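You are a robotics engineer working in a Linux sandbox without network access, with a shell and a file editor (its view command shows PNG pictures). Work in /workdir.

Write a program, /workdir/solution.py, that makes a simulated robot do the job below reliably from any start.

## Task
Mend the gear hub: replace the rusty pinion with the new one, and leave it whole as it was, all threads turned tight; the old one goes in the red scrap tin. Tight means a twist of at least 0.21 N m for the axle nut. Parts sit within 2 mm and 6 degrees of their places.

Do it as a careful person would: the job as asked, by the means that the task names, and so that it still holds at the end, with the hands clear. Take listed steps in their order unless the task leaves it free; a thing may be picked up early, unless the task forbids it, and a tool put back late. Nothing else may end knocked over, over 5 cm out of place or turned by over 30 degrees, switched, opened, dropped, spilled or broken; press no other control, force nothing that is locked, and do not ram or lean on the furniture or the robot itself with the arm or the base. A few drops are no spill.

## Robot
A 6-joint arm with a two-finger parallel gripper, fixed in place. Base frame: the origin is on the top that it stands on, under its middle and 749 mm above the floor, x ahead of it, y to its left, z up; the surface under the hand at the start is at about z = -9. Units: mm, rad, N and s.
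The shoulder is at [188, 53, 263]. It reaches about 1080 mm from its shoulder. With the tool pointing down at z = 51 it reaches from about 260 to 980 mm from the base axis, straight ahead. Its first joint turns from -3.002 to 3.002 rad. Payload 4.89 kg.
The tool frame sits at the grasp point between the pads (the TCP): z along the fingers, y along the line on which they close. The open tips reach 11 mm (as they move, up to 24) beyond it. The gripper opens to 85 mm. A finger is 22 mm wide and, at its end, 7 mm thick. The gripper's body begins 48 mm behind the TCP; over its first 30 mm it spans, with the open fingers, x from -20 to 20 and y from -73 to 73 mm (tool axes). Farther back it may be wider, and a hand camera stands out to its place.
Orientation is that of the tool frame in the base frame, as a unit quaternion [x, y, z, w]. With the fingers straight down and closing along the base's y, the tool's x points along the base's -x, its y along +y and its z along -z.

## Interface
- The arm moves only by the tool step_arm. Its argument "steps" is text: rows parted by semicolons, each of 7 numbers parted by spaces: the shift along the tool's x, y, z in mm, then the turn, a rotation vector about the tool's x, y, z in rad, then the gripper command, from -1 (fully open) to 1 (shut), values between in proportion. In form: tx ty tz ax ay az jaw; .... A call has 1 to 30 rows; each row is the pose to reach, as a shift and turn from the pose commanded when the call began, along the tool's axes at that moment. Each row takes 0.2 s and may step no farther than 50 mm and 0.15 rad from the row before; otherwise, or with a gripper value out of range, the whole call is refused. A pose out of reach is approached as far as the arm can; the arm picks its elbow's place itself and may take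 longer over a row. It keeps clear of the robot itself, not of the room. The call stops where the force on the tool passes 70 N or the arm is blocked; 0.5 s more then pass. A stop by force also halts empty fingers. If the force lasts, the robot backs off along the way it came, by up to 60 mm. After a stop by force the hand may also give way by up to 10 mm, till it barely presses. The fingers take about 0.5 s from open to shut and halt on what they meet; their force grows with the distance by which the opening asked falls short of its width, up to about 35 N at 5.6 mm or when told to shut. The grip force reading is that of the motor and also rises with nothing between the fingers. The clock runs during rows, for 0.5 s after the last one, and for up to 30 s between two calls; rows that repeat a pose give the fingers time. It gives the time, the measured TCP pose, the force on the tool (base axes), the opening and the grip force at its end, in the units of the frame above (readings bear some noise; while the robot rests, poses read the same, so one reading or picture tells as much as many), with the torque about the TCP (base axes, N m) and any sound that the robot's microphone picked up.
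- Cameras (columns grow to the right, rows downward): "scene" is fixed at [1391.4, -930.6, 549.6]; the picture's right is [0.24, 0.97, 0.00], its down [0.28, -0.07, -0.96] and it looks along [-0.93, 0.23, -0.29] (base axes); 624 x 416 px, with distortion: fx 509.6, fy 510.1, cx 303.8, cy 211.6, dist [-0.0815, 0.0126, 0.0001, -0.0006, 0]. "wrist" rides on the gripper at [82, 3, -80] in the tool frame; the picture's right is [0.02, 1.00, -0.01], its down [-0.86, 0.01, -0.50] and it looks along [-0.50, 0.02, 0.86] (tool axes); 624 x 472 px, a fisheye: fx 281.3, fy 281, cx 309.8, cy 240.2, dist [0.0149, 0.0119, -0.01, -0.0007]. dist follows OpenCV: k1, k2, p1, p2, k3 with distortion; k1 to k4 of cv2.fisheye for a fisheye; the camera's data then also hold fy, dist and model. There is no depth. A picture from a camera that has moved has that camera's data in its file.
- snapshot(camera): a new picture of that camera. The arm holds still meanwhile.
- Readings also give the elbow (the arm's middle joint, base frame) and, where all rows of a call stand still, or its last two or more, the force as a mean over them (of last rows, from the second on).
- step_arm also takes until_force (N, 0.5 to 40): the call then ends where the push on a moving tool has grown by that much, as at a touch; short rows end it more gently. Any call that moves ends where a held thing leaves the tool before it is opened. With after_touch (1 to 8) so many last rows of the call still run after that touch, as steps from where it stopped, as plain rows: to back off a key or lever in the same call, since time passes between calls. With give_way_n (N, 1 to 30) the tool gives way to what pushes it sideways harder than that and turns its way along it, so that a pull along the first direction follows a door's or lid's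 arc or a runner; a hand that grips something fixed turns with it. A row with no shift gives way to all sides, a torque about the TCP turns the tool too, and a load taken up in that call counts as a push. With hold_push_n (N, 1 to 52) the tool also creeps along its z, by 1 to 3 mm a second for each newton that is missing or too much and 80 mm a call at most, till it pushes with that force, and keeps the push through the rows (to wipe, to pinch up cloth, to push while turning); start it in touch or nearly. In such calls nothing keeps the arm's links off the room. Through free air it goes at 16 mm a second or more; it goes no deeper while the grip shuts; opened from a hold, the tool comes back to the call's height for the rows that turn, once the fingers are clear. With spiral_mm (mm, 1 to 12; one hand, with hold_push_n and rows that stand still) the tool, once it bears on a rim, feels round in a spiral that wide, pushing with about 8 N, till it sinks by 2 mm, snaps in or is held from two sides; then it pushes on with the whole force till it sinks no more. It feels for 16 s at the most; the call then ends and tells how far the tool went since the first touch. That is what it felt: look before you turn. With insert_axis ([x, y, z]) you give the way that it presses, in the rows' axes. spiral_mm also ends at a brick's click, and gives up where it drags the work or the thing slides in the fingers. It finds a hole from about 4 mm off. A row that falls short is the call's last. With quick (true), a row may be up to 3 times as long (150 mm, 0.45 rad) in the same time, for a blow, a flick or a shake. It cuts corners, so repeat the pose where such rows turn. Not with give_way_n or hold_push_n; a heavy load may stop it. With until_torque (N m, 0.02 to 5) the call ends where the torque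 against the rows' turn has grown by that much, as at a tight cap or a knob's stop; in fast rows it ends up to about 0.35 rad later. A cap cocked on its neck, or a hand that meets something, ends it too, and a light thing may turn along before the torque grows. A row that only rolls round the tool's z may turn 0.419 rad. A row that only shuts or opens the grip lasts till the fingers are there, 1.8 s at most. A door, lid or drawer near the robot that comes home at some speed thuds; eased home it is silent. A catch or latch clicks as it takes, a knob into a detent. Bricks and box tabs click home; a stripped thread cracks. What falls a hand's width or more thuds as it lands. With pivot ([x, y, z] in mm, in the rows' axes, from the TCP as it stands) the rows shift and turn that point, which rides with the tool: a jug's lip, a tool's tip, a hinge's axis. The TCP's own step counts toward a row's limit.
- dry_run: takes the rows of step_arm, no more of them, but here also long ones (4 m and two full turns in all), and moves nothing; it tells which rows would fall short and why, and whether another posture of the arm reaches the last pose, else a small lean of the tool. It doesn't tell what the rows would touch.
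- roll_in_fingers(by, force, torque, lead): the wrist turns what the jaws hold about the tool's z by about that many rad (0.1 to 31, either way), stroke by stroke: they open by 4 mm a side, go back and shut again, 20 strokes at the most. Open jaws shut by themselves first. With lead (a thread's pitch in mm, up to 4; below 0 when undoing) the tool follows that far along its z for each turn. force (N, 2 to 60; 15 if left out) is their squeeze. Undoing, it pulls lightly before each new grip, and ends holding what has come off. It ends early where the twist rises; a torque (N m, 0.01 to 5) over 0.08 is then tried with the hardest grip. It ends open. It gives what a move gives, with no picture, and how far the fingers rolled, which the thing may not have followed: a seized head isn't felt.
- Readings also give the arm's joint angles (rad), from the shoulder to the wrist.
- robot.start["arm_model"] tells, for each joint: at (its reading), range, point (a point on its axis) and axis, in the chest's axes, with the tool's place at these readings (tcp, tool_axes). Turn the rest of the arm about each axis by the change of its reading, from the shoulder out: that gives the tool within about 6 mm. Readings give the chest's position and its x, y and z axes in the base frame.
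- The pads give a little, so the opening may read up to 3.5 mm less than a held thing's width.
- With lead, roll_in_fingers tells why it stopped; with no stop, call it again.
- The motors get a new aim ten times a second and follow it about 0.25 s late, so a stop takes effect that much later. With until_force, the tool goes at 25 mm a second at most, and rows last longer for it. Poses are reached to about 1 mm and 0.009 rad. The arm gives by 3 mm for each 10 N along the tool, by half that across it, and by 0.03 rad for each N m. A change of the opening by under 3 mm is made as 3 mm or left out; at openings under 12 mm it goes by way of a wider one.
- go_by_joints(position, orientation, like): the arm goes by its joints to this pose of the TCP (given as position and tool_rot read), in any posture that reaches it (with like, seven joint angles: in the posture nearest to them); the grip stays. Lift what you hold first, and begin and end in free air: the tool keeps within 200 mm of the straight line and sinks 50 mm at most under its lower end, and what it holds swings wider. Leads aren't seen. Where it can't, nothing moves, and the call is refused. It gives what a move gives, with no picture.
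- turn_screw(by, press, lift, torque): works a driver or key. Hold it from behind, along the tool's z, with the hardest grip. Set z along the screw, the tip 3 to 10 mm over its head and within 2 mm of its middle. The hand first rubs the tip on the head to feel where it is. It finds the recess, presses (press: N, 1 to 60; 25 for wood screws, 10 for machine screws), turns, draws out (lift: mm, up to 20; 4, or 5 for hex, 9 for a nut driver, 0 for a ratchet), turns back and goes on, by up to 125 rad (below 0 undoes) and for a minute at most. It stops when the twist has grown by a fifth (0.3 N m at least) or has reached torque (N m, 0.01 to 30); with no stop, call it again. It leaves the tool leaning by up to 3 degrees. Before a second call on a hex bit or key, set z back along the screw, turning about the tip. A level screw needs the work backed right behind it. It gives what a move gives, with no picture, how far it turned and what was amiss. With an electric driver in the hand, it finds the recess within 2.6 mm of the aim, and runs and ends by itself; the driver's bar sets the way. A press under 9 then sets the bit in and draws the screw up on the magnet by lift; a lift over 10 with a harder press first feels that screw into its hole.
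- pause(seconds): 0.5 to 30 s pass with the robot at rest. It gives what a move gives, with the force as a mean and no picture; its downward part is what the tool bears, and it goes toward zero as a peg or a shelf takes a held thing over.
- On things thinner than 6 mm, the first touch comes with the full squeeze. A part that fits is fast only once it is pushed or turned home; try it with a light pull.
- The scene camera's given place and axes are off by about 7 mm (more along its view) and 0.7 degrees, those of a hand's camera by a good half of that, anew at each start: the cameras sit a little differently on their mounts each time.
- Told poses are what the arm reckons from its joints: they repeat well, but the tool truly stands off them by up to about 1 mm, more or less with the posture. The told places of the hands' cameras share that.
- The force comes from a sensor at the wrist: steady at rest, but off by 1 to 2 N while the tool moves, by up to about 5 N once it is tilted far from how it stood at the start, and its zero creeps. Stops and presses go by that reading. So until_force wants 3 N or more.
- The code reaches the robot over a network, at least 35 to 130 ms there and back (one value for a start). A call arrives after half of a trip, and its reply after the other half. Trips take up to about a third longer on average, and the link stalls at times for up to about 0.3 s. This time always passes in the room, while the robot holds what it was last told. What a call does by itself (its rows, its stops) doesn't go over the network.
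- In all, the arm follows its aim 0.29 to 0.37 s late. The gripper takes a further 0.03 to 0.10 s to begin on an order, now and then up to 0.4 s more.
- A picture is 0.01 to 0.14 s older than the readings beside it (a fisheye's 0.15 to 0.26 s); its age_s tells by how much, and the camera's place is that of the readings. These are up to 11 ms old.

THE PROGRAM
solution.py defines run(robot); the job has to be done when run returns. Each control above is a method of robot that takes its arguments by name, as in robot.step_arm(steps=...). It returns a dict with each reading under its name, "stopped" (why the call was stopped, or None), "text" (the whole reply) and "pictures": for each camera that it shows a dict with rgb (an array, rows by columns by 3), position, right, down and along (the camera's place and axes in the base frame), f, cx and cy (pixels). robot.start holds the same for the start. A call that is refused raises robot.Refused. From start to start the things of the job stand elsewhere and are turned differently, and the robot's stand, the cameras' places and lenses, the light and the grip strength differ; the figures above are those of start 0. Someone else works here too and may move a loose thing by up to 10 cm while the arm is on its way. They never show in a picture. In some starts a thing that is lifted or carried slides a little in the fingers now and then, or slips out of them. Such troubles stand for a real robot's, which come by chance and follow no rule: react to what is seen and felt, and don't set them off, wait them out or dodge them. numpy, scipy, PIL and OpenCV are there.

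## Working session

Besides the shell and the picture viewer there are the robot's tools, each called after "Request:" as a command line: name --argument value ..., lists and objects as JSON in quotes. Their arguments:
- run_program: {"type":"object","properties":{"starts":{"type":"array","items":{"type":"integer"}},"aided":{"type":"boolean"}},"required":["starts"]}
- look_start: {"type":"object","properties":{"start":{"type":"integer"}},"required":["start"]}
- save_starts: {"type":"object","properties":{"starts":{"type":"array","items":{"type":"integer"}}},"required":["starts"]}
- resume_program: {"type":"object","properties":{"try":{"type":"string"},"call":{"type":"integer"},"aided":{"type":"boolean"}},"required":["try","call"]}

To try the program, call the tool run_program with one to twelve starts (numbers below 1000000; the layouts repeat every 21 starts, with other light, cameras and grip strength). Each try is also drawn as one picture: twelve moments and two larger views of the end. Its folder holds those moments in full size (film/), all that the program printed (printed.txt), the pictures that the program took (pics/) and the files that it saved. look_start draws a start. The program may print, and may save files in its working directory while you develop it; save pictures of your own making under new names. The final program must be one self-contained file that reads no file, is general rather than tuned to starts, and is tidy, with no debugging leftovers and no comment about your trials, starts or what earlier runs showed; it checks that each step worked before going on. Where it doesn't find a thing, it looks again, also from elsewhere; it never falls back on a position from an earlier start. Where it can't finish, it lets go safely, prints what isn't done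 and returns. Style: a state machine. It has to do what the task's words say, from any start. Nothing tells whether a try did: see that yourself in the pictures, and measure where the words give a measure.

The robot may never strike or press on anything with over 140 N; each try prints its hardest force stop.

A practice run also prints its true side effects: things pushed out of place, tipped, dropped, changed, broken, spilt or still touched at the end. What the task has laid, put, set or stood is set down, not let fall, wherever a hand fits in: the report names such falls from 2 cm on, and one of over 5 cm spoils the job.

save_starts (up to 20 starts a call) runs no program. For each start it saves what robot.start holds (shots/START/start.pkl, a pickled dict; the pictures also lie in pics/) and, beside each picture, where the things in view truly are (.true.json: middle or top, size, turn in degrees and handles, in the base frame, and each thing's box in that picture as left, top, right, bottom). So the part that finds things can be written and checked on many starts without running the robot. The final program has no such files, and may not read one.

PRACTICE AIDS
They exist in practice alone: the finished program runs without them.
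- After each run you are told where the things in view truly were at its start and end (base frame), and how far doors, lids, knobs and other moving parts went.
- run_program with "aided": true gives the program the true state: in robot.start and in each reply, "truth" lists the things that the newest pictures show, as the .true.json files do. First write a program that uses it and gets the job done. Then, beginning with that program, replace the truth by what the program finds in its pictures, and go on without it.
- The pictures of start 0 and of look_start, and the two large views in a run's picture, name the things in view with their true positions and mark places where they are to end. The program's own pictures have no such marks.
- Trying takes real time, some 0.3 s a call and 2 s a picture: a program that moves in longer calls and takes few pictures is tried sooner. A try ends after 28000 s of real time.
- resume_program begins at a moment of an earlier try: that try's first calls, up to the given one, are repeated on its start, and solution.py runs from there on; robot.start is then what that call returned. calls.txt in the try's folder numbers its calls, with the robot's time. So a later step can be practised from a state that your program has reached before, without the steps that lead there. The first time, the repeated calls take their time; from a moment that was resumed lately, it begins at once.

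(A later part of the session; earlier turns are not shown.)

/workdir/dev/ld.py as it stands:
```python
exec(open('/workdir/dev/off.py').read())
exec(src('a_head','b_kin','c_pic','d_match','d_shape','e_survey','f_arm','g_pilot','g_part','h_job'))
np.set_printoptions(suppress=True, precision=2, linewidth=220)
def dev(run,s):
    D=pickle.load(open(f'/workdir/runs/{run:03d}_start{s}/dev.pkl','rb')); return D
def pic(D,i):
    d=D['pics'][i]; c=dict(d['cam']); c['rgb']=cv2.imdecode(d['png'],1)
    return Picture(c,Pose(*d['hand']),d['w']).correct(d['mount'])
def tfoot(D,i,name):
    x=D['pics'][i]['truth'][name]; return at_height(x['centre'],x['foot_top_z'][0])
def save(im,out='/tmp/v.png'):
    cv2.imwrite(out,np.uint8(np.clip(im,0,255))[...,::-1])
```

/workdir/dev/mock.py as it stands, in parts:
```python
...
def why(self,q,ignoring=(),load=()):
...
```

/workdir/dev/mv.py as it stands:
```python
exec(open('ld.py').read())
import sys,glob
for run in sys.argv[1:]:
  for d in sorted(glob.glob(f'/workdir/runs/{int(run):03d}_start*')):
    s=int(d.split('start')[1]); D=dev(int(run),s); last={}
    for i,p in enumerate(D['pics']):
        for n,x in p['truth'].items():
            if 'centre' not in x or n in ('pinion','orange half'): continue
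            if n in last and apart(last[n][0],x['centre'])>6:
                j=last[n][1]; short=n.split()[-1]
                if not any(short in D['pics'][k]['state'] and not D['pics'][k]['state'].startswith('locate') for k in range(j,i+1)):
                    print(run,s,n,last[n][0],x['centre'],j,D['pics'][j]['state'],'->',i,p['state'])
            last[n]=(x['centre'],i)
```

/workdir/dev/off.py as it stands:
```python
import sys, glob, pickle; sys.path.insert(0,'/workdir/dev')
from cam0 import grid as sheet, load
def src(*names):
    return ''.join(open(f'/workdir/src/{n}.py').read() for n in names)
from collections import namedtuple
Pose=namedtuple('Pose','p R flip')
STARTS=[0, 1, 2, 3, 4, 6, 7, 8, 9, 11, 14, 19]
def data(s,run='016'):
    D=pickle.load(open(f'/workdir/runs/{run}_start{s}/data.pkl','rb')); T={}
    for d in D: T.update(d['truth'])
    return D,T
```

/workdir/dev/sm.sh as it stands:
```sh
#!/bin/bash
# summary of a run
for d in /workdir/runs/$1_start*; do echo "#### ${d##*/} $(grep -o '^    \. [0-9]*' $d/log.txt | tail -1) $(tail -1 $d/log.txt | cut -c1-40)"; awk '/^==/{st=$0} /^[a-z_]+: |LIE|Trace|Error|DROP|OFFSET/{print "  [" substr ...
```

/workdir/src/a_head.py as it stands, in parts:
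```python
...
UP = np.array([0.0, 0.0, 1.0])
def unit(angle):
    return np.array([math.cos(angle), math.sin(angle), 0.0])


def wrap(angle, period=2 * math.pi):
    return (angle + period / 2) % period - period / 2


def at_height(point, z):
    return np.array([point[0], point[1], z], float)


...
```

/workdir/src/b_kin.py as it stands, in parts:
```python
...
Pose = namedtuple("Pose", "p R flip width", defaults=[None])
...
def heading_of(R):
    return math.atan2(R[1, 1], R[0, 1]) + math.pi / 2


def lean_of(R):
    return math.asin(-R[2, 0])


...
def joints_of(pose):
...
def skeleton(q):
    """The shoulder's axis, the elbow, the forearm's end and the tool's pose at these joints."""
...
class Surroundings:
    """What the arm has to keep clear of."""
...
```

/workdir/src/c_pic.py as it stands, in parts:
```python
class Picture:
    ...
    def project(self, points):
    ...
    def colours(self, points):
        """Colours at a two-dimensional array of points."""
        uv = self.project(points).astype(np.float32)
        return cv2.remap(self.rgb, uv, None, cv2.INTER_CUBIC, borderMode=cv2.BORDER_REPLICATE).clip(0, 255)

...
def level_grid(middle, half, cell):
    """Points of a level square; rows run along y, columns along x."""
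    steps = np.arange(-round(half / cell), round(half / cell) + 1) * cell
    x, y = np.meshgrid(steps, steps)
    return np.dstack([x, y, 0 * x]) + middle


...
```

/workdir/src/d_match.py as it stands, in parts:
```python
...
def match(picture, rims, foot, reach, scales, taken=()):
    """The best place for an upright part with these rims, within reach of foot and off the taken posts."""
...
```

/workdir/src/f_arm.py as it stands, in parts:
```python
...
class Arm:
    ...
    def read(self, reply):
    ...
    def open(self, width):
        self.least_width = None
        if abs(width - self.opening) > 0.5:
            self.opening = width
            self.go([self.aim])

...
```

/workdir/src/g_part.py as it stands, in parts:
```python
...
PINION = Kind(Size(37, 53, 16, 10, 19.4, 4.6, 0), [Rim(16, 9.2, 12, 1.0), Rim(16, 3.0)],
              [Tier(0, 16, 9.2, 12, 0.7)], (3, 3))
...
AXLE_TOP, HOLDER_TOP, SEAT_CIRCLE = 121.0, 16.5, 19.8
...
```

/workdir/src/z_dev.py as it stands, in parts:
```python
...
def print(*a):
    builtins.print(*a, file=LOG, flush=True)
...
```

Request:
run_program --starts '[2,4,5,7,8,9,12,13,14,19]' --aided true

```text
start 2: the program ran to its end; ended at 809 s after 490 calls; force stops 0; side effects: none; picture: runs/021_start2/film.png
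truly, at the start (base frame, mm): hub holder middle [430.0, -61.0, 59.0], turned -108.0 degrees; new pinion middle [246.0, -110.0, 6.0], turned -29.0 degrees; hub shell middle [430.0, -61.0, 54.0], turned -108.0 degrees; sprocket carrier middle [430.0, -61.0, 88.0], turned -108.0 degrees; sprocket middle [430.0, -61.0, 96.0], turned -108.0 degrees; axle nut middle [430.0, -61.0, 110.0], turned -12.0 degrees; hub scrap top [592.0, 89.0, -2.0], turned -152.0 degrees; reamer middle [479.0, -613.0, 328.0], turned to 0.0 degrees (shut 0.0, open 360.0); citrus press middle [484.0, -610.0, 282.0], turned 120.0 degrees; press arm middle [445.0, -632.0, 550.0], turned to 74.7 degrees (shut 0.0, open 75.0); orange half middle [718.0, -397.0, 176.0], turned -95.0 degrees; orange dish middle [736.0, -428.0, 162.0], turned -60.0 degrees; orange half middle [755.0, -460.0, 176.0], turned -25.0 degrees; drinking glass middle [752.0, -604.0, 204.0], turned -60.0 degrees
truly, at the end (base frame, mm): hub holder middle [430.0, -61.0, 59.0], turned -108.0 degrees; hub shell middle [430.0, -61.0, 54.0], turned -106.0 degrees; sprocket carrier middle [430.0, -61.0, 88.0], turned -107.0 degrees; sprocket middle [430.0, -60.0, 96.0], turned -108.0 degrees; axle nut middle [430.0, -61.0, 109.0], turned 72.0 degrees; rusty pinion middle [594.0, 89.0, 6.0], turned -90.0 degrees; hub scrap top [592.0, 89.0, -2.0], turned -152.0 degrees; green spares dish middle [238.0, -105.0, 0.0], turned -162.0 degrees; red scrap tin middle [592.0, 89.0, 9.0], turned -152.0 degrees; leaflet middle [795.0, -33.0, 121.0], turned -157.0 degrees; orange half middle [718.0, -397.0, 176.0], turned -95.0 degrees
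truly, parts that move: reamer turns from 0 (shut) to 360 (open) degrees: 0 at the start, 0 to 0 on the way, 0 at the end; press arm turns from 0 (shut) to 75 (open) degrees: 74.7 at the start, 74.7 to 74.7 on the way, 74.7 at the end; timer start button slides from 0 (shut) to 3 (open) mm: -0 at the start, -0 to -0 on the way, -0 at the end
left [] clock 808.8

start 4: the program ran to its end; ended at 675 s after 398 calls; force stops 0; side effects: none; picture: runs/021_start4/film.png
truly, at the start (base frame, mm): hub holder middle [151.0, 398.0, 55.0], turned -78.0 degrees; new pinion middle [216.0, 226.0, 6.0], turned -161.0 degrees; hub shell middle [151.0, 398.0, 51.0], turned -78.0 degrees; sprocket carrier middle [151.0, 398.0, 83.0], turned -78.0 degrees; sprocket middle [151.0, 398.0, 91.0], turned -78.0 degrees; axle nut middle [151.0, 398.0, 104.0], turned 140.0 degrees; hub scrap top [152.0, 649.0, -2.0], turned -108.0 degrees; reamer middle [756.0, 241.0, 329.0], turned to -0.0 degrees (shut 0.0, open 360.0); citrus press middle [755.0, 247.0, 283.0], turned -175.0 degrees; orange half middle [662.0, 550.0, 175.0], turned -30.0 degrees; green spares dish middle [210.0, 229.0, 0.0], turned -104.0 degrees; orange dish middle [701.0, 553.0, 162.0], turned 5.0 degrees; orange half middle [739.0, 556.0, 175.0], turned 40.0 degrees; orange t-shirt middle [298.0, -66.0, 31.0], its own corners (two of the hem, then the upper outer ends) [[231.0, -60.0, -4.0], [296.0, -46.0, -4.0], [322.0, -132.0, 15.0], [239.0, -13.0, -5.0]], the middle of its top edge [396.0, -97.0, -4.0], 15% lying open
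truly, at the end (base frame, mm): hub holder middle [151.0, 398.0, 55.0], turned -78.0 degrees; hub shell middle [150.0, 398.0, 51.0], turned -76.0 degrees; sprocket carrier middle [151.0, 398.0, 83.0], turned -77.0 degrees; sprocket middle [151.0, 399.0, 91.0], turned -78.0 degrees; axle nut middle [151.0, 398.0, 103.0], turned -109.0 degrees; rusty pinion middle [152.0, 649.0, 6.0], turned -60.0 degrees; hub scrap top [152.0, 649.0, -2.0], turned -108.0 degrees; green spares dish middle [210.0, 229.0, 0.0], turned -104.0 degrees; red scrap tin middle [152.0, 649.0, 8.0], turned -108.0 degrees
truly, parts that move: reamer turns from 0 (shut) to 360 (open) degrees: -0 at the start, -0 to -0 on the way, -0 at the end; press arm turns from 0 (shut) to 75 (open) degrees: 74.7 at the start, 74.7 to 74.7 on the way, 74.7 at the end
left [] clock 675.2

start 5: the program ran to its end; ended at 728 s after 416 calls; force stops 0; side effects: none; picture: runs/021_start5/film.png
truly, at the start (base frame, mm): hub holder middle [468.0, -188.0, 52.0], turned -159.0 degrees; new pinion middle [288.0, -173.0, 4.0], turned 10.0 degrees; hub shell middle [468.0, -188.0, 48.0], turned -159.0 degrees; sprocket carrier middle [468.0, -188.0, 80.0], turned -159.0 degrees; sprocket middle [468.0, -188.0, 87.0], turned -159.0 degrees; axle nut middle [468.0, -188.0, 99.0], turned 123.0 degrees; hub scrap top [631.0, -121.0, -4.0], turned -157.0 degrees; red scrap tin middle [631.0, -121.0, 7.0], turned -157.0 degrees
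truly, at the end (base frame, mm): hub holder middle [468.0, -188.0, 52.0], turned -159.0 degrees; hub shell middle [469.0, -189.0, 48.0], turned -161.0 degrees; sprocket carrier middle [468.0, -189.0, 79.0], turned -161.0 degrees; sprocket middle [469.0, -189.0, 87.0], turned -159.0 degrees; axle nut middle [468.0, -188.0, 99.0], turned 168.0 degrees; rusty pinion middle [633.0, -120.0, 4.0], turned 120.0 degrees; hub scrap top [631.0, -121.0, -4.0], turned -157.0 degrees; red scrap tin middle [631.0, -121.0, 7.0], turned -157.0 degrees; green spares dish middle [280.0, -178.0, -2.0], turned -166.0 degrees; leaflet middle [701.0, -365.0, 118.0], turned -169.0 degrees
truly, parts that move: reamer turns from 0 (shut) to 360 (open) degrees: -0 at the start, -0 to -0 on the way, -0 at the end
left [] clock 728.1

start 7: the program ran to its end; ended at 875 s after 505 calls; force stops 0; side effects: none; picture: runs/021_start7/film.png
truly, at the start (base frame, mm): hub holder middle [243.0, -515.0, 54.0], turned 78.0 degrees; new pinion middle [-11.0, -388.0, 6.0], turned 99.0 degrees; hub shell middle [243.0, -515.0, 50.0], turned 78.0 degrees; sprocket middle [243.0, -515.0, 89.0], turned 78.0 degrees; axle nut middle [243.0, -515.0, 100.0], turned -142.0 degrees; hub scrap top [258.0, -681.0, -2.0], turned 127.0 degrees; orange half middle [-190.0, -899.0, 176.0], turned -175.0 degrees; orange dish middle [-219.0, -923.0, 162.0], turned -140.0 degrees; orange half middle [-247.0, -947.0, 176.0], turned -105.0 degrees; leaflet middle [136.0, -870.0, 125.0], turned 128.0 degrees; drinking glass middle [-389.0, -969.0, 207.0], turned -140.0 degrees; citrus press middle [-443.0, -705.0, 291.0], turned 40.0 degrees; timer start button middle [-294.0, -1073.0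, 179.0], slid to -0.0 (shut 0.0, open 3.0); kitchen timer middle [-330.0, -1070.0, 164.0], turned 30.0 degrees; ten second button middle [-319.0, -1088.0, 179.0], slid to -0.0 (shut 0.0, open 3.0); minute button middle [-344.0, -1103.0, 179.0], slid to -0.0 (shut 0.0, open 3.0)
truly, at the end (base frame, mm): hub holder middle [243.0, -515.0, 54.0], turned 78.0 degrees; hub shell middle [243.0, -514.0, 50.0], turned 76.0 degrees; sprocket middle [243.0, -516.0, 89.0], turned 78.0 degrees; axle nut middle [243.0, -515.0, 100.0], turned 115.0 degrees; rusty pinion middle [259.0, -682.0, 6.0], turned 60.0 degrees; hub scrap top [258.0, -681.0, -2.0], turned 127.0 degrees; red scrap tin middle [258.0, -681.0, 8.0], turned 127.0 degrees; green spares dish middle [4.0, -390.0, 0.0], turned 145.0 degrees; leaflet middle [136.0, -870.0, 125.0], turned 128.0 degrees
truly, parts that move: timer start button slides from 0 (shut) to 3 (open) mm: -0 at the start, -0 to -0 on the way, -0 at the end; ten second button slides from 0 (shut) to 3 (open) mm: -0 at the start, -0 to -0 on the way, -0 at the end; minute button slides from 0 (shut) to 3 (open) mm: -0 at the start, -0 to -0 on the way, -0 at the end; reamer turns from 0 (shut) to 360 (open) degrees: -0 at the start, -0 to -0 on the way, -0 at the end
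left [] clock 874.8

start 8: the program ran to its end; ended at 2217 s after 1033 calls; force stops 0; side effects: none; picture: runs/021_start8/film.png
truly, at the start (base frame, mm): hub holder middle [484.0, -507.0, 53.0], turned -8.0 degrees; new pinion middle [736.0, -457.0, 5.0], turned -109.0 degrees; hub shell middle [484.0, -507.0, 49.0], turned -8.0 degrees; sprocket middle [484.0, -507.0, 88.0], turned -8.0 degrees; axle nut middle [484.0, -507.0, 99.0], turned -8.0 degrees; hub scrap top [292.0, -395.0, -3.0], turned -2.0 degrees; leaflet middle [321.0, -184.0, 120.0], turned 4.0 degrees; red scrap tin middle [292.0, -395.0, 8.0], turned -2.0 degrees
truly, at the end (base frame, mm): hub holder middle [484.0, -507.0, 53.0], turned -8.0 degrees; pinion middle [502.0, -500.0, 38.0], turned -8.0 degrees; pinion middle [468.0, -495.0, 38.0], turned -8.0 degrees; new pinion middle [736.0, -457.0, 5.0], turned -109.0 degrees; gear ring middle [350.0, -597.0, 12.0], turned -39.0 degrees; hub shell middle [691.0, -687.0, 19.0], turned 2.0 degrees; sprocket carrier middle [411.0, -386.0, 6.0], turned -38.0 degrees; sprocket middle [454.0, -657.0, -2.0], turned -68.0 degrees; axle nut middle [529.0, -373.0, -1.0], turned 137.0 degrees; rusty pinion middle [481.0, -527.0, 38.0], turned -10.0 degrees; hub scrap top [292.0, -395.0, -3.0], turned -2.0 degrees; red scrap tin middle [292.0, -395.0, 8.0], turned -2.0 degrees; green spares dish middle [716.0, -456.0, -1.0], turned 29.0 degrees; leaflet middle [321.0, -182.0, 120.0], turned 4.0 degrees
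left [('rusty pinion', 'tin'), ('new pinion', 'hub')] clock 2216.8

start 9: the program ran to its end; ended at 793 s after 499 calls; force stops 0; side effects: none; picture: runs/021_start9/film.png
truly, at the start (base frame, mm): hub holder middle [258.0, 592.0, 54.0], turned 27.0 degrees; new pinion middle [463.0, 594.0, 2.0], turned -82.0 degrees; hub shell middle [258.0, 592.0, 50.0], turned 27.0 degrees; sprocket middle [258.0, 592.0, 92.0], turned 27.0 degrees; axle nut middle [258.0, 592.0, 104.0], turned 27.0 degrees; hub scrap top [330.0, 410.0, -6.0], turned -99.0 degrees; red scrap tin middle [330.0, 410.0, 5.0], turned -99.0 degrees; green spares dish middle [462.0, 573.0, -4.0], turned 62.0 degrees
truly, at the end (base frame, mm): hub holder middle [258.0, 592.0, 54.0], turned 27.0 degrees; hub shell middle [258.0, 591.0, 50.0], turned 27.0 degrees; sprocket middle [258.0, 591.0, 92.0], turned 26.0 degrees; axle nut middle [258.0, 592.0, 104.0], turned 25.0 degrees; rusty pinion middle [330.0, 411.0, 2.0], turned 0.0 degrees; hub scrap top [330.0, 410.0, -6.0], turned -99.0 degrees; red scrap tin middle [330.0, 410.0, 5.0], turned -99.0 degrees; green spares dish middle [462.0, 573.0, -4.0], turned 62.0 degrees; leaflet middle [-79.0, 480.0, 118.0], turned 45.0 degrees; orange half middle [-52.0, 861.0, 172.0], turned 50.0 degrees; orange dish middle [-49.0, 898.0, 157.0], turned 85.0 degrees
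left [] clock 792.6

start 12: the program ran to its end; ended at 769 s after 455 calls; force stops 0; side effects: none; picture: runs/021_start12/film.png
truly, at the start (base frame, mm): hub holder middle [434.0, 30.0, 62.0], turned -135.0 degrees; new pinion middle [219.0, -216.0, 12.0], turned 14.0 degrees; hub shell middle [434.0, 30.0, 58.0], turned -135.0 degrees; sprocket middle [434.0, 30.0, 99.0], turned -135.0 degrees; axle nut middle [434.0, 30.0, 113.0], turned 26.0 degrees; hub scrap top [537.0, -185.0, 4.0], turned -81.0 degrees
truly, at the end (base frame, mm): hub holder middle [434.0, 30.0, 62.0], turned -135.0 degrees; hub shell middle [434.0, 30.0, 58.0], turned -135.0 degrees; sprocket middle [433.0, 31.0, 99.0], turned -135.0 degrees; axle nut middle [434.0, 30.0, 111.0], turned -67.0 degrees; rusty pinion middle [537.0, -186.0, 12.0], turned -150.0 degrees; hub scrap top [537.0, -185.0, 4.0], turned -81.0 degrees; red scrap tin middle [537.0, -185.0, 14.0], turned -81.0 degrees; green spares dish middle [228.0, -188.0, 6.0], turned 179.0 degrees
left [] clock 768.5

start 13: the program ran to its end; ended at 863 s after 506 calls; force stops 0; side effects: none; picture: runs/021_start13/film.png
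truly, at the start (base frame, mm): hub holder middle [214.0, -454.0, 58.0], turned 132.0 degrees; new pinion middle [-5.0, -346.0, 8.0], turned 85.0 degrees; hub shell middle [214.0, -454.0, 53.0], turned 132.0 degrees; sprocket carrier middle [214.0, -454.0, 86.0], turned 132.0 degrees; sprocket middle [214.0, -454.0, 94.0], turned 132.0 degrees; axle nut middle [214.0, -454.0, 106.0], turned 79.0 degrees; hub scrap top [308.0, -652.0, 0.0], turned 129.0 degrees; orange half middle [-112.0, -906.0, 179.0], turned -169.0 degrees; reamer middle [-387.0, -738.0, 330.0], turned to -0.0 degrees (shut 0.0, open 360.0); orange dish middle [-139.0, -934.0, 163.0], turned -134.0 degrees; citrus press middle [-383.0, -742.0, 284.0], turned 46.0 degrees; orange half middle [-165.0, -962.0, 179.0], turned -99.0 degrees; drinking glass middle [-303.0, -998.0, 212.0], turned -134.0 degrees; press arm middle [-415.0, -711.0, 552.0], turned to 74.8 degrees (shut 0.0, open 75.0); timer start button middle [-201.0, -1092.0, 179.0], slid to -0.0 (shut 0.0, open 3.0); kitchen timer middle [-234.0, -1092.0, 166.0], turned 36.0 degrees
truly, at the end (base frame, mm): hub holder middle [214.0, -454.0, 58.0], turned 132.0 degrees; hub shell middle [214.0, -454.0, 53.0], turned 133.0 degrees; sprocket carrier middle [214.0, -454.0, 86.0], turned 133.0 degrees; sprocket middle [215.0, -454.0, 94.0], turned 134.0 degrees; axle nut middle [214.0, -454.0, 105.0], turned 49.0 degrees; rusty pinion middle [309.0, -651.0, 8.0], turned 30.0 degrees; hub scrap top [308.0, -652.0, 0.0], turned 129.0 degrees; red scrap tin middle [308.0, -652.0, 11.0], turned 129.0 degrees; green spares dish middle [13.0, -356.0, 2.0], turned 136.0 degrees; leaflet middle [213.0, -826.0, 128.0], turned 139.0 degrees
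truly, parts that move: reamer turns from 0 (shut) to 360 (open) degrees: -0 at the start, -0 to -0 on the way, -0 at the end; press arm turns from 0 (shut) to 75 (open) degrees: 74.8 at the start, 74.8 to 74.8 on the way, 74.8 at the end; timer start button slides from 0 (shut) to 3 (open) mm: -0 at the start, -0 to -0 on the way, -0 at the end
left [] clock 862.6

start 14: the program ran to its end; ended at 835 s after 509 calls; force stops 0; side effects: none; picture: runs/021_start14/film.png
truly, at the start (base frame, mm): hub holder middle [305.0, 492.0, 58.0], turned 46.0 degrees; new pinion middle [427.0, 634.0, 9.0], turned 130.0 degrees; hub shell middle [305.0, 492.0, 54.0], turned 46.0 degrees; sprocket middle [305.0, 492.0, 94.0], turned 46.0 degrees; axle nut middle [305.0, 492.0, 105.0], turned 46.0 degrees; hub scrap top [125.0, 369.0, 1.0], turned 23.0 degrees; red scrap tin middle [125.0, 369.0, 12.0], turned 23.0 degrees; leaflet middle [-140.0, 420.0, 127.0], turned 55.0 degrees; green spares dish middle [431.0, 656.0, 3.0], turned 43.0 degrees
truly, at the end (base frame, mm): hub holder middle [305.0, 492.0, 58.0], turned 46.0 degrees; hub shell middle [305.0, 492.0, 54.0], turned 46.0 degrees; sprocket middle [305.0, 492.0, 94.0], turned 45.0 degrees; axle nut middle [305.0, 492.0, 105.0], turned -161.0 degrees; rusty pinion middle [124.0, 369.0, 9.0], turned 60.0 degrees; hub scrap top [125.0, 369.0, 1.0], turned 23.0 degrees; green spares dish middle [431.0, 656.0, 3.0], turned 43.0 degrees; red scrap tin middle [125.0, 369.0, 12.0], turned 23.0 degrees
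left [] clock 834.6

start 19: the program ran to its end; ended at 864 s after 465 calls; force stops 0; side effects: none; picture: runs/021_start19/film.png
truly, at the start (base frame, mm): hub holder middle [341.0, -58.0, 61.0], turned -153.0 degrees; new pinion middle [150.0, -230.0, 7.0], turned 174.0 degrees; hub shell middle [341.0, -58.0, 56.0], turned -153.0 degrees; sprocket middle [341.0, -58.0, 100.0], turned -153.0 degrees; axle nut middle [341.0, -58.0, 112.0], turned -153.0 degrees; hub scrap top [527.0, -103.0, -1.0], turned -171.0 degrees; orange half middle [504.0, -623.0, 175.0], turned -112.0 degrees; orange dish middle [512.0, -660.0, 162.0], turned -77.0 degrees; reamer middle [214.0, -759.0, 318.0], turned to -0.0 degrees (shut 0.0, open 360.0); orange half middle [521.0, -698.0, 175.0], turned -42.0 degrees; green spares dish middle [170.0, -219.0, 0.0], turned 172.0 degrees; citrus press middle [220.0, -758.0, 275.0], turned 103.0 degrees
truly, at the end (base frame, mm): hub holder middle [341.0, -58.0, 61.0], turned -153.0 degrees; hub shell middle [341.0, -58.0, 56.0], turned -152.0 degrees; sprocket middle [340.0, -57.0, 100.0], turned -153.0 degrees; axle nut middle [341.0, -58.0, 112.0], turned 38.0 degrees; rusty pinion middle [527.0, -104.0, 7.0], turned -150.0 degrees; hub scrap top [527.0, -103.0, -1.0], turned -171.0 degrees; red scrap tin middle [527.0, -103.0, 9.0], turned -171.0 degrees; green spares dish middle [170.0, -219.0, 0.0], turned 172.0 degrees
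truly, parts that move: reamer turns from 0 (shut) to 360 (open) degrees: -0 at the start, -0 to -0 on the way, -0 at the end
left [] clock 863.8
```

```bash
cd /workdir/dev && ./sm.sh 021 14; python3 mv.py 21
```

```text
#### 021_start12     . 768 The hub is mended: new pinion in, nut ti
   [check_upright new pinion]   LIE 0.44 [ -75. -330.    9.] tilt 0 pic 33 true [ -76. -330.    9.] 0
   [locate sprocket]   seen 0.41 moved [0.18 0.87] phase -0.3 pic 50 [('sprocket 
#### 021_start13     . 863 The hub is mended: new pinion in, nut ti
   [look_over_table] look_over_table: the hub isn't under the hand
   [park nut] down 2.11
   [locate sprocket]   seen 0.41 moved [-0.32  0.37] phase -1.1 pic 28 [('sprocke
   [check_upright new pinion]   LIE 0.44 [ 63. 227.  11.] tilt 179 pic 44 true [ 63. 227.  11.] 0
   [locate nut]   seen 0.36 moved [-0.7  -0.25] phase 0.2 pic 64 [('sprocket
#### 021_start14     . 835 The hub is mended: new pinion in, nut ti
   [park shell] park: the part left the fingers
   [search shell]   LIE 0.79 [   4. -173.   27.] tilt 0 pic 23 true [   4. -173.   27.] 0
   [grasp carrier] grasp: the fingers closed to 0 mm, not to 21 mm
#### 021_start19     . 864 The hub is mended: new pinion in, nut ti
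   [check_upright new pinion]   LIE 0.38 [-119. -315.    9.] tilt 0 pic 33 true [-119. -315.   10.] 0
   [grasp sprocket] grasp: the fingers closed to 0 mm, not to 37 mm
#### 021_start2     . 809 The hub is mended: new pinion in, nut ti
   [check_upright new pinion]   LIE 0.37 [-104. -181.    9.] tilt 179 pic 32 true [-105. -181.    9.] 0
   [grasp sprocket] grasp: the fingers closed to 0 mm, not to 36 mm
#### 021_start4     . 675 The hub is mended: new pinion in, nut ti
#### 021_start5     . 728 The hub is mended: new pinion in, nut ti
   [locate carrier]   seen 0.41 moved [0.21 0.3 ] phase -0.9 pic 19 [('sprocket 
#### 021_start7     . 875 The hub is mended: new pinion in, nut ti
   [lift nut] lift: the part left the fingers
   [check_upright new pinion]   LIE 0.37 [210.  47.   8.] tilt 2 pic 35 true [209.  47.   9.] 0
   [check_seat new pinion] check_seat: the new pinion doesn't sit right
#### 021_start8     . 2217 Not done: rusty pinion to the tin; new p
   [lift rusty pinion] lift: the part left the fingers
   [search rusty pinion]   LIE 0.06 [ -2. -20.  45.] tilt 1 pic 28 true [ -3. -20.  46.] 0
   [search rusty pinion]   LIE -0.17 [  69. -149.   34.] tilt 91 pic 40 true [ -3. -20.  46.] 0
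   [search rusty pinion]   LIE -0.11 [-135. -113.   17.] tilt 116 pic 44 true [ -3. -20.  46.] 0
   [search rusty pinion]   LIE -0.18 [-131.  124.   13.] tilt 94 pic 48 true [ -3. -20.  46.] 0
   [search rusty pinion]   LIE -0.05 [ 42. 129.  13.] tilt 68 pic 52 true [ -3. -20.  46.] 0
   [search rusty pinion]   LIE -0.13 [-13.  40.  36.] tilt 76 pic 56 true [ -3. -20.  46.] 0
   [search rusty pinion] search: the rusty pinion isn't in sight
   [search rusty pinion]   LIE 0.11 [ -2. -20.  46.] tilt 0 pic 61 true [ -3. -20.  46.] 0
   [search rusty pinion]   LIE -0.04 [ 144. -218.   32.] tilt 90 pic 73 true [ -3. -20.  46.] 0
   [search rusty pinion]   LIE 0.13 [ 186. -252.   25.] tilt 97 pic 77
   [search rusty pinion]   LIE -0.13 [-134. -113.   18.] tilt 118 pic 81 true [ -3. -20.  46.] 0
   [search rusty pinion]   LIE -0.14 [-132.  108.   12.] tilt 92 pic 85 true [ -3. -20.  46.] 0
   [search rusty pinion]   LIE 0.03 [ -2. -19.  45.] tilt 1 pic 89 true [ -3. -20.  46.] 0
#### 021_start9     . 793 The hub is mended: new pinion in, nut ti
   [grasp gear ring] grasp: the fingers closed to 0 mm, not to 30 mm
   [locate gear ring]   seen 0.40 moved [-20.51 -47.2 ] phase 0.7 pic 37 [('gear r
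21 14 sprocket carrier [455.0, 446.0, 11.0] [523.0, 416.0, 11.0] 47 locate carrier -> 48 locate carrier
21 19 sprocket [356.0, -238.0, 1.0] [282.0, -202.0, 1.0] 51 locate sprocket -> 52 locate sprocket
21 2 sprocket [445.0, 134.0, 0.0] [477.0, 186.0, 0.0] 50 locate sprocket -> 51 locate sprocket
21 8 hub shell [588.0, -657.0, 19.0] [662.0, -724.0, 19.0] 42 search rusty pinion -> 43 search rusty pinion
21 8 hub shell [662.0, -724.0, 19.0] [667.0, -718.0, 19.0] 92 search rusty pinion -> 93 search rusty pinion
21 8 hub shell [667.0, -718.0, 19.0] [672.0, -709.0, 19.0] 124 search rusty pinion -> 125 search rusty pinion
21 8 hub shell [672.0, -709.0, 19.0] [677.0, -700.0, 19.0] 156 search rusty pinion -> 157 search rusty pinion
21 8 hub shell [677.0, -700.0, 19.0] [682.0, -693.0, 19.0] 188 search rusty pinion -> 189 search rusty pinion
21 8 hub shell [684.0, -691.0, 19.0] [691.0, -687.0, 19.0] 252 search rusty pinion -> 253 search rusty pinion
21 9 gear ring [468.0, 383.0, 10.0] [447.0, 335.0, 10.0] 35 locate gear ring -> 37 locate gear ring
```

```bash
cd /workdir/runs && grep -v '^    \.' 021_start13/log.txt | head -32 | cut -c1-150; grep -v '^    \.' 021_start7/log.txt | awk '/== locate new pinion/{f=1} /== locate gear ring/{if(f)exit} f' | grep -v share | cut -c1-150; grep -h '^seats' 021_start*/log.txt | sed 's/^seats \[[^]]*\] //' | sed 's/\] \[[^]]*\] \[[^]]*\] \[[^]]*\] \(\[[^]]*\]\)$/] \1/' | paste - - - 
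```

```text
== find_hub
nut score 0.00
nut score 0.26
== look_over_table
nut score 0.21
look_over_table: the hub isn't under the hand
== back_off
== find_hub
nut score 0.28
== look_over_table
nut score 0.23
== measure_hub
12 [1.45 3.02 5.02]
felt 0.56
felt 0.26
hub [ 213.16 -453.9    -7.08] scale 1.041656057891413 nut 112.21956854720034 mount [ 1.72 -0.41 -1.45 -0.01 -0.01  0.  ]
== make_plan
leaflet 623 139.0 178 [ 17. 366.]
green score 0.65
red score 0.78
== locate nut
  seen 0.81 moved [ 0.23 -0.4 ] phase 0.8 pic 26 [('axle nut', [-0.6, -0.3, -0.6], 79.0, 0)]
== grasp nut
== unscrew nut
== lift nut
== park nut
  true in hand [-0.05 -1.   -1.19] tilt 0 yaw -136.0
detail 0.02
share green 0.0
share red 0.0
down 2.11
== locate sprocket
== locate new pinion
  seen 0.52 moved [0.52 0.05] phase -0.1 pic 31 [('hub holder', [1.0, 0.1, -1.1], 78.0, 0)]
seats [-131.18  -11.18  108.82] [0.67 0.24 0.58] [28.  19.4 27.8] [-0.06 -0.06] [-0.2 -0.6] [ 0.54 -0.14] [0.95 0.97 0.96]
  seen 0.75 moved [-17.34   1.78] phase 19.3 pic 32 [('new pinion', [-0.2, 0.3, -1.1], 99.0, 0)]
  seen 0.74 moved [-0.02 -0.1 ] phase 19.3 pic 33 [('new pinion', [-0.2, 0.2, -1.1], 99.0, 0)]
green score 0.63
== grasp new pinion
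== lift new pinion
== park new pinion
  true in hand [0.3  0.35 0.47] tilt 34 yaw 141.0
detail 0.03
down 0.0
== check_upright new pinion
lies [((0.37), 2), ((0.34), 178), ((0.3), 6), ((0.26), 9), ((0.25), 171), ((0.23), 171)]
  LIE 0.37 [210.  47.   8.] tilt 2 pic 35 true [209.  47.   9.] 0
== locate new pinion
  seen 0.48 moved [ 0.4  -0.06] phase 0.3 pic 39 [('hub holder', [1.1, -0.0, -1.1], 78.0, 0)]
seats [-132.64  -12.64  107.36] [0.72 0.16 0.64] [27.9 28.2 27.8] [-0.22 -0.23] [-0.81 -0.09] [-0.58 -0.29] [0.96 0.95 0.94]
  seen 0.67 moved [-0.16 -0.04] phase 5.3 pic 40 [('new pinion', [0.4, 0.4, -0.6], 115.0, 0)]
== grasp new pinion
== lift new pinion
== fit new pinion
  true in hand [-0.86 -0.33 -0.64] tilt 0 yaw -158.0
== check_seat new pinion
  seen 0.50 moved [ 0.14 -0.01] phase -0.6 pic 42 [('hub holder', [1.0, 0.0, -1.1], 78.0, 0)]
seats [-12.88 107.12 227.12] [0.7  0.55 0.69] [ 3.7 27.7 28.1] [ 0.12 -0.04] [-0.23 -0.4 ] [ 0.07 -0.52] [0.95 0.95 0.96]
check_seat: the new pinion doesn't sit right
== back_off new pinion
== locate new pinion
  seen 0.50 moved [ 0.13 -0.07] phase -0.6 pic 43 [('hub holder', [1.0, -0.0, -1.1], 78.0, 0)]
seats [-12.98 107.02 227.02] [0.72 0.55 0.65] [ 3.7 28.4 28. ] [ 0.08 -0.02] [-0.3  -0.53] [ 0.11 -0.55] [0.93 0.97 0.96]
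== grasp new pinion
== lift new pinion
== fit new pinion
  true in hand [-0.85  0.35 -1.36] tilt 0 yaw -162.0
== check_seat new pinion
  seen 0.50 moved [-0.23  0.23] phase -0.9 pic 45 [('hub holder', [0.7, 0.2, -1.1], 78.0, 0)]
seats [-12.31 107.69 227.69] [0.72 0.56 0.69] [28.2 27.5 28. ] [-0.55  0.12] [-0.36 -0.13] [-0.38 -0.22] [0.95 0.97 0.95]
[0.69 0.49 0.68] [24.6 24.8 24.7] [0.91 2.58 0.93]	[0.57 0.67 0.25] [25.  24.5 18.1] [0.91 0.9  0.9 ]	[0.73 0.22 0.68] [24.7 13.5 24.7] [0.9  0.92 0.92]
[0.68 0.43 0.65] [24.7 25.4 24.8] [0.91 0.91 0.91]	[0.68 0.47 0.64] [22.1 23.  22.4] [0.9  1.95 0.91]	[0.72 0.29 0.59] [22.4  0.9 22.1] [0.91 0.91 0.91]
[0.66 0.33 0.53] [22.  27.6 21.8] [0.91 0.92 0.9 ]	[0.69 0.65 0.35] [22.3 22.  21.8] [0.91 0.91 0.94]	[0.69 0.45 0.64] [25.8 26.2 25.8] [1.05 1.93 1.07]
[0.63 0.47 0.26] [25.6 25.8 25.7] [1.07 1.06 1.05]	[0.7  0.62 0.56] [26.1 25.7 25.7] [1.04 1.08 1.07]	[0.7  0.44 0.68] [7.6 7.6 7.4] [0.92 2.33 0.93]
[0.72 0.29 0.45] [ 7.5 10.5  7. ] [0.92 0.92 0.96]	[0.69 0.28 0.52] [7.9 1.1 7.9] [0.93 0.93 0.96]	[0.7  0.7  0.45] [7.6 8.4 8.8] [0.93 0.9  0.96]
[0.7  0.58 0.46] [22.6 23.  22. ] [0.92 2.15 0.97]	[0.49 0.59 0.1 ] [22.6 22.6 25.9] [0.96 0.92 0.94]	[0.68 0.52 0.15] [22.  22.1 13.3] [0.93 0.89 0.91]
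[0.64 0.44 0.57] [22.6 22.9 21.6] [0.94 0.93 0.87]	[0.68 0.51 0.65] [22.4 22.3 22.1] [1.06 2.06 1.04]	[0.7  0.2  0.45] [22.2 21.  23.4] [1.07 1.06 1.11]
[0.69 0.71 0.45] [22.3 22.7 23.7] [1.05 1.04 1.08]	[0.67 0.45 0.68] [0.9 1.2 1. ] [0.99 2.32 1.01]	[0.71 0.23 0.59] [ 0.9 23.6  1. ] [1. 1. 1.]
[0.7  0.39 0.68] [1.9 1.  1. ] [0.98 1.02 0.99]	[0.7  0.38 0.64] [27.9 27.1 27.8] [0.94 2.14 0.94]	[0.67 0.24 0.58] [28.  19.4 27.8] [0.95 0.97 0.96]
[0.72 0.16 0.64] [27.9 28.2 27.8] [0.96 0.95 0.94]	[0.7  0.55 0.69] [ 3.7 27.7 28.1] [0.95 0.95 0.96]	[0.72 0.55 0.65] [ 3.7 28.4 28. ] [0.93 0.97 0.96]
[0.72 0.56 0.69] [28.2 27.5 28. ] [0.95 0.97 0.95]	[0.51 0.51 0.49] [1.8 1.9 2.3] [0.96 0.93 2.07]	[0.64 0.48 0.47] [6.9 7.3 6.6] [0.97 1.01 2.03]
[0.65 0.41 0.16] [6.6 6.3 5.1] [0.99 1.01 0.97]	[0.64 0.51 0.62] [6.5 6.3 9.1] [0.98 1.02 0.96]	
```

```bash
cd /workdir/dev && cat > t12.py <<'E'
exec(open('ld.py').read())
ims=[]
for s in (8,2,5,13,7):
    D=dev(21,s)
    i=[e[0] for e in D['seen'] if e[0]!='lie' and D['pics'][e[0]]['state']=='locate rusty pinion'][0]
    P=pic(D,i); ims.append(P.colours(level_grid(D['hub']+53*D['scale']*UP,36,0.25)))
D=dev(21,8)
for i in (28,29,30,31):
    P=pic(D,i); c=P.project(D['hub']+45*UP).astype(int); ims.append(cv2.resize(P.rgb[c[1]-60:c[1]+60,c[0]-60:c[0]+60],(289,289),interpolation=cv2.INTER_CUBIC))
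D=dev(21,13); P=pic(D,64); ims.append(P.colours(level_grid(D['hub']+93*D['scale']*UP,57.6,0.4)))
save(np.vstack([np.hstack(ims[k:k+5]) for k in range(0,len(ims),5)]))
E
python3 t12.py
```

```text
(no output)
```

View /tmp/v.png

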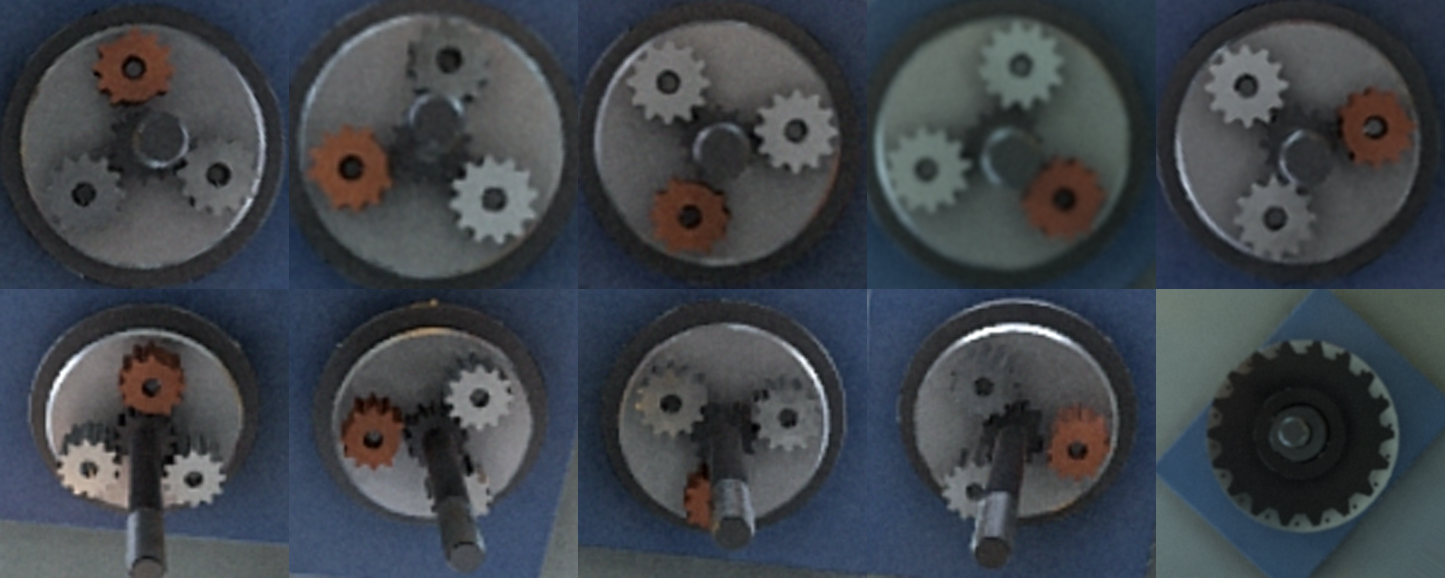

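```bash
cd /workdir/dev && cat > t13.py <<'E'
exec(open('ld.py').read())
import glob
D=dev(21,8); last=None
for i,p in enumerate(D['pics']):
    x=p['truth'].get('leaflet')
    if x and x['centre']!=last: print(i,p['state'],x['centre'],p['hand'][0]); last=x['centre']
R={'empty':[],'sound':[],'rusty':[]}
for d in sorted(glob.glob('/workdir/runs/02[01]_start*')):
    run,s=int(d.split('/')[-1][:3]),int(d.split('start')[1]); D=dev(run,s); sc=D['scale']; rs=None
    for e in D['seen']:
        if e[0]=='lie' or tuple(e[1][0][:2])!=(37,32.9): continue
        i=e[0]; P=pic(D,i); T=D['pics'][i]['truth']; st=D['pics'][i]['state']
        hub=at_height(e[3][1],D['hub'][2])
        if rs is None:
            v=np.array(T['rusty pinion']['centre'])-T['hub holder']['centre']; y=math.radians(T['hub holder']['yaw']+30)
            rs=math.atan2(v[1],v[0]); rs-=wrap(rs-y,2*math.pi/3)
        for k in range(3):
            seat=hub+37*sc*UP+SEAT_CIRCLE*sc*unit(rs+k*2*math.pi/3)
            m=match(P,PINION.rims[:1],seat,1,[sc])
            kind='sound' if k or st.startswith('check') else 'rusty' if 'rusty' in st else 'empty'
            R[kind].append((round(m.score,2),round(math.degrees(wrap(m.phase-y-math.radians(10),math.pi/6)),1)))
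for k,v in R.items():
    v=sorted(v); print(k,len(v),[tuple(map(float,x)) for x in (v[-8:] if k=='empty' else v[:16])],np.median(v,axis=0))
E
python3 t13.py
```

```text
0 find_hub [321.0, -184.0, 120.0] [ 311.2 -358.2  359.7]
193 search rusty pinion [322.0, -182.0, 120.0] [ 474.2 -502.5  349.6]
257 search rusty pinion [321.0, -182.0, 120.0] [ 475.9 -502.1  347.6]
empty 41 [(0.59, -0.8), (0.6, 0.1), (0.61, 2.1), (0.61, 5.8), (0.62, -0.2), (0.62, 0.1), (0.62, 0.4), (0.62, 1.2)] [0.09 0.1 ]
sound 159 [(0.06, 2.6), (0.07, 2.4), (0.11, 1.4), (0.12, 1.2), (0.13, 4.4), (0.14, 1.0), (0.15, -0.2), (0.15, 0.1), (0.15, 2.1), (0.16, 0.6), (0.16, 1.5), (0.16, 1.5), (0.17, 0.3), (0.17, 0.6), (0.17, 0.8), (0.17, 1.6)] [0.49 0.1 ]
rusty 16 [(0.14, 0.9), (0.15, -0.2), (0.19, 0.1), (0.21, -1.3), (0.21, 0.2), (0.21, 0.2), (0.21, 0.4), (0.22, 1.4), (0.23, -1.7), (0.24, 0.8), (0.25, -0.1), (0.28, -0.4), (0.28, 0.0), (0.32, 0.4), (0.34, 0.9), (0.36, -0.7)] [0.23 0.15]
```

```bash
cd /workdir/dev && cat > t14.py <<'E'
exec(open('mock.py').read())
D=dev(21,8); W=Surroundings(); W.__dict__.update(D['world'])
x=D['pics'][0]['truth']['leaflet']; print(x)
print([i for i,p in enumerate(D['pics']) if 'leaflet' in p['truth'] and 170<i<200])
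pts=W.fixed.data; print(pts.min(0),pts.max(0)); top=pts[pts[:,2]>240]; print(top[[0,-1]])
for i in range(178,195):
    p=Pose(*D['pics'][i]['hand']); q=joints_of(p); left,elbow,end,tool=skeleton(q)
    print(i,p.p,round(math.degrees(wrap(heading_of(p.R)))),round(lean_of(p.R),2),p.flip,why(W,q),end)
E
python3 t14.py; grep -c 'met something' ../runs/021_start8/log.txt; grep -E '^[a-z_]+: ' ../runs/021_start8/log.txt | sort | uniq -c
```

```text
{'name': 'leaflet', 'centre': [321.0, -184.0, 120.0], 'size': [401.0, 184.0, 253.0], 'yaw': 4.0, 'tilt': 0, 'foot_top_z': [-7.0, 246.0]}
[177, 178, 179, 180, 181, 182, 183, 184, 185, 186, 187, 188, 193, 195, 197, 199]
[ 126.32 -376.     -7.24] [ 992.   -109.52  257.46]
[[ 545.51 -118.49  241.88]
 [ 126.32 -146.13  257.46]]
178 [ 329.6 -601.8  107.6] 150 0.0 1.0 ('fpole', 0, 128, 55) [ 176.3  -532.89  349.59]
179 [ 328.2 -602.9  107.8] 60 -0.0 1.0 ('fpole', 0, 128, 55) [ 176.24 -534.1   349.99]
180 [ 326.5 -601.7  108. ] -30 -0.0 1.0 ('fpole', 0, 127, 55) [ 173.52 -532.08  349.99]
181 [ 363.8 -386.6   78.5] -30 -0.0 1.0 ('fpole', 0, 125, 40) [ 200.98 -344.54  320.26]
182 [ 370.1 -405.8   78.2] 60 -0.0 1.0 ('fpole', 0, 129, 38) [ 208.5  -364.21  320.4 ]
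183 [ 388.3 -400.5   78.1] 150 -0.0 1.0 ('fpole', 0, 136, 36) [ 224.69 -365.74  320.56]
184 [ 382.2 -381.5   78.4] -120 0.01 1.0 ('fpole', 0, 133, 36) [ 218.44 -347.44  320.83]
185 [ 482.4 -506.9  163.5] -120 0.0 1.0 ('fpole', 0, 167, 27) [ 317.43 -483.16  406.1 ]
186 [ 482.7 -508.3  163.5] 150 0.0 1.0 ('fpole', 0, 167, 27) [ 316.51 -482.63  405.23]
187 [ 482.  -509.8  163.5] 60 -0.01 1.0 ('fpole', 0, 167, 27) [ 315.81 -485.01  405.72]
188 [ 480.5 -508.4  163.8] -30 -0.01 1.0 ('fpole', 0, 165, 27) [ 313.93 -482.01  405.39]
189 [ 652.1 -733.1   68.3] 0 -0.35 1.0 ('lo', 2, 169, 31) [ 405.39 -703.38  279.72]
190 [ 688.7 -695.    67.5] -90 -0.34 1.0 ('lo', 2, 207, 32) [ 523.65 -617.03  267.75]
191 [ 688.8 -694.9   67.5] -90 -0.34 1.0 ('lo', 2, 206, 32) [ 524.17 -617.26  268.08]
192 [ 651.8 -733.2   67.4] 0 -0.35 1.0 ('lo', 2, 166, 30) [ 405.09 -704.39  279.27]
193 [ 474.2 -502.5  349.6] -40 -0.0 1.0 ('fpole', 0, 133, 133) [ 307.33 -476.37  591.56]
194 [ 474.5 -502.6  399.1] 5 -0.0 1.0 ('fpole', 0, 132, 132) [ 308.5  -476.43  641.11]
6
      7 drag: no clear pose reaches the place
      6 grasp: the fingers met something on their way to the rusty pinion
      1 lift: the part left the fingers
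      1 search: the rusty pinion isn't in sight
```

```bash
cd /workdir/runs && awk '/LIE.*pic 185/{f=1} f{print; n++} n>52{exit}' 021_start8/log.txt | cut -c1-130 | sed 's/ e\[[^]]*\]//; s/ r[0-9]* h/ h/' | grep -v '^lies' | head -44
```

```text
  LIE -0.13 [-40. -12.  36.] tilt 103 pic 185 true [ -3. -20.  46.] 0
== grasp rusty pinion
    . 1199 n10  p[ 634.1 -753.    86.6] h21 F[-0.1, 0.6, -2.7] T-0.09 w85.1 q6 1.53 
    . 1200 n1  p[ 634.2 -753.    86.7] h20 F[0.6, 0.5, -2.3] T-0.05 w27.5 q6 1.53 
    . 1202 n9 until_f=8 p[ 661.4 -743.7   57.9] h20 F[1.1, -0.6, -0.5] T0.01 w27.5 q6 1.58 
    . 1203 n1  p[ 663.1 -743.1   54.5] h20 F[0.2, -1.4, -0.8] T0.09 w27.5 q6 1.60 
    . 1204 n12 until_f=5 p[ 663.6 -742.7   54.3] h20 F[0.5, 0.0, -2.0] T-0.01 w27.5 q6 1.60 row 4: force was asked;
grasp: the fingers met something on their way to the rusty pinion
== back_off rusty pinion
    . 1206 n1  p[ 662.4 -742.8   53.8] h20 F[1.2, -0.1, -2.7] T0.04 w30.4 q6 1.60 
    . 1208 n7 until_f=20 p[ 640.4 -750.4   77.5] h20 F[1.0, -0.9, -2.8] T0.08 w30.8 q6 1.56 
== search rusty pinion
    . 1209 n1  p[ 640.6 -750.2   77.3] h20 F[1.1, -1.0, -2.9] T0.08 w85.1 q6 1.56 
    . 1211 n4  p[ 652.1 -733.1   68.3] h-0 F[1.2, -0.6, -0.5] T0.02 w85.1 q6 2.06 
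    . 1218 n30  p[ 683.6 -700.8   68. ] h-127 F[-0.4, -0.7, 0.0] T-0.01 w85.1 q6 -1.87 
    . 1220 n5  p[ 688.7 -695.    67.5] h-90 F[-0.9, -0.1, -0.4] T0.02 w85.1 q6 -2.53 
    . 1221 n1  p[ 688.8 -694.9   67.5] h-90 F[-1.0, -0.3, -0.4] T0.02 w85.1 q6 -2.53 
    . 1228 n30  p[ 657.8 -727.8   67.2] h37 F[0.3, -1.0, -1.3] T0.03 w85.1 q6 1.40 
    . 1230 n5  p[ 651.8 -733.2   67.4] h0 F[0.8, -0.5, -0.9] T0.01 w85.1 q6 2.05 
  LIE 0.15 [ 211. -219.   31.] tilt 89 pic 189
    . 1240 n14  p[ 474.2 -502.5  349.6] h-40 F[-0.6, 0.4, -0.2] T-0.03 w85.1 q6 2.75 
    . 1242 n6  p[ 474.5 -502.6  399.1] h5 F[-0.5, -0.2, 0.6] T-0.02 w85.1 q6 1.96 
    . 1244 n6  p[ 474.5 -502.8  348.4] h50 F[-0.6, 0.1, 0.0] T-0.01 w85.1 q6 1.18 
    . 1246 n6  p[ 474.3 -502.8  398.1] h96 F[0.0, -0.9, -0.3] T-0.01 w85.1 q6 0.39 
    . 1248 n6  p[ 474.4 -502.8  348.6] h140 F[-0.4, -1.0, 0.7] T-0.01 w85.1 q6 -0.40 
    . 1251 n6  p[ 474.3 -503.3  399. ] h-175 F[-0.6, -0.6, -0.1] T-0.02 w85.1 q6 -1.19 
    . 1253 n6  p[ 474.4 -503.3  348.7] h-130 F[-0.2, 0.3, 0.9] T0.0 w85.1 q6 -1.96 
    . 1255 n6  p[ 474.5 -502.6  399.3] h-85 F[-0.7, -0.7, 0.1] T-0.01 w85.1 q6 -2.75 
green score 0.69
red score 0.79
    . 1261 n16  p[ 660.1 -694.2   77.7] h150 F[-0.9, -0.3, 0.2] T-0.01 w85.1 q6 -0.48 
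    . 1264 n12  p[ 647.2 -689.5  106.6] h60 F[0.2, -0.5, 0.3] T0.0 w85.1 q6 1.08 
    . 1268 n12  p[ 646.3 -688.   106.6] h-30 F[-0.8, -0.9, 0.5] T0.0 w85.1 q6 2.65 
    . 1275 n30  p[ 647.2 -687.2  106.9] h-152 F[-0.3, -0.6, -0.2] T-0.01 w85.1 q6 -1.50 
    . 1276 n4  p[ 647.6 -687.   107. ] h-120 F[-0.2, -0.9, -0.4] T0.0 w85.1 q6 -2.06 
  LIE -0.04 [ 169. -167.   31.] tilt 94 pic 201 true [ -3. -20.  46.] 0
    . 1285 n5  p[ 699.1 -670.    67.4] h-90 F[-1.0, -0.9, -0.1] T0.03 w85.1 q6 -2.50 
    . 1292 n30  p[ 667.8 -703.5   67.6] h37 F[-0.2, -1.0, -1.4] T0.05 w85.1 q6 1.42 
    . 1294 n5  p[ 662.6 -708.2   67.6] h-0 F[0.9, -0.4, -1.4] T0.02 w85.1 q6 2.08 
    . 1295 n1  p[ 662.6 -708.3   67.6] h0 F[0.9, -0.6, -1.3] T0.02 w85.1 q6 2.08 
    . 1302 n30  p[ 693.9 -676.3   67.7] h-127 F[-0.4, -0.7, 0.0] T0.03 w85.1 q6 -1.85 
    . 1304 n5  p[ 698.6 -670.7   67.8] h-90 F[0.3, -0.9, -0.3] T-0.04 w85.1 q6 -2.50 
  LIE 0.04 [ 209. -220.   32.] tilt 122 pic 205
    . 1314 n14  p[ 328.1 -594.7  107.1] h-120 F[-0.8, -0.5, -0.3] T0.0 w85.1 q6 -2.40 
```

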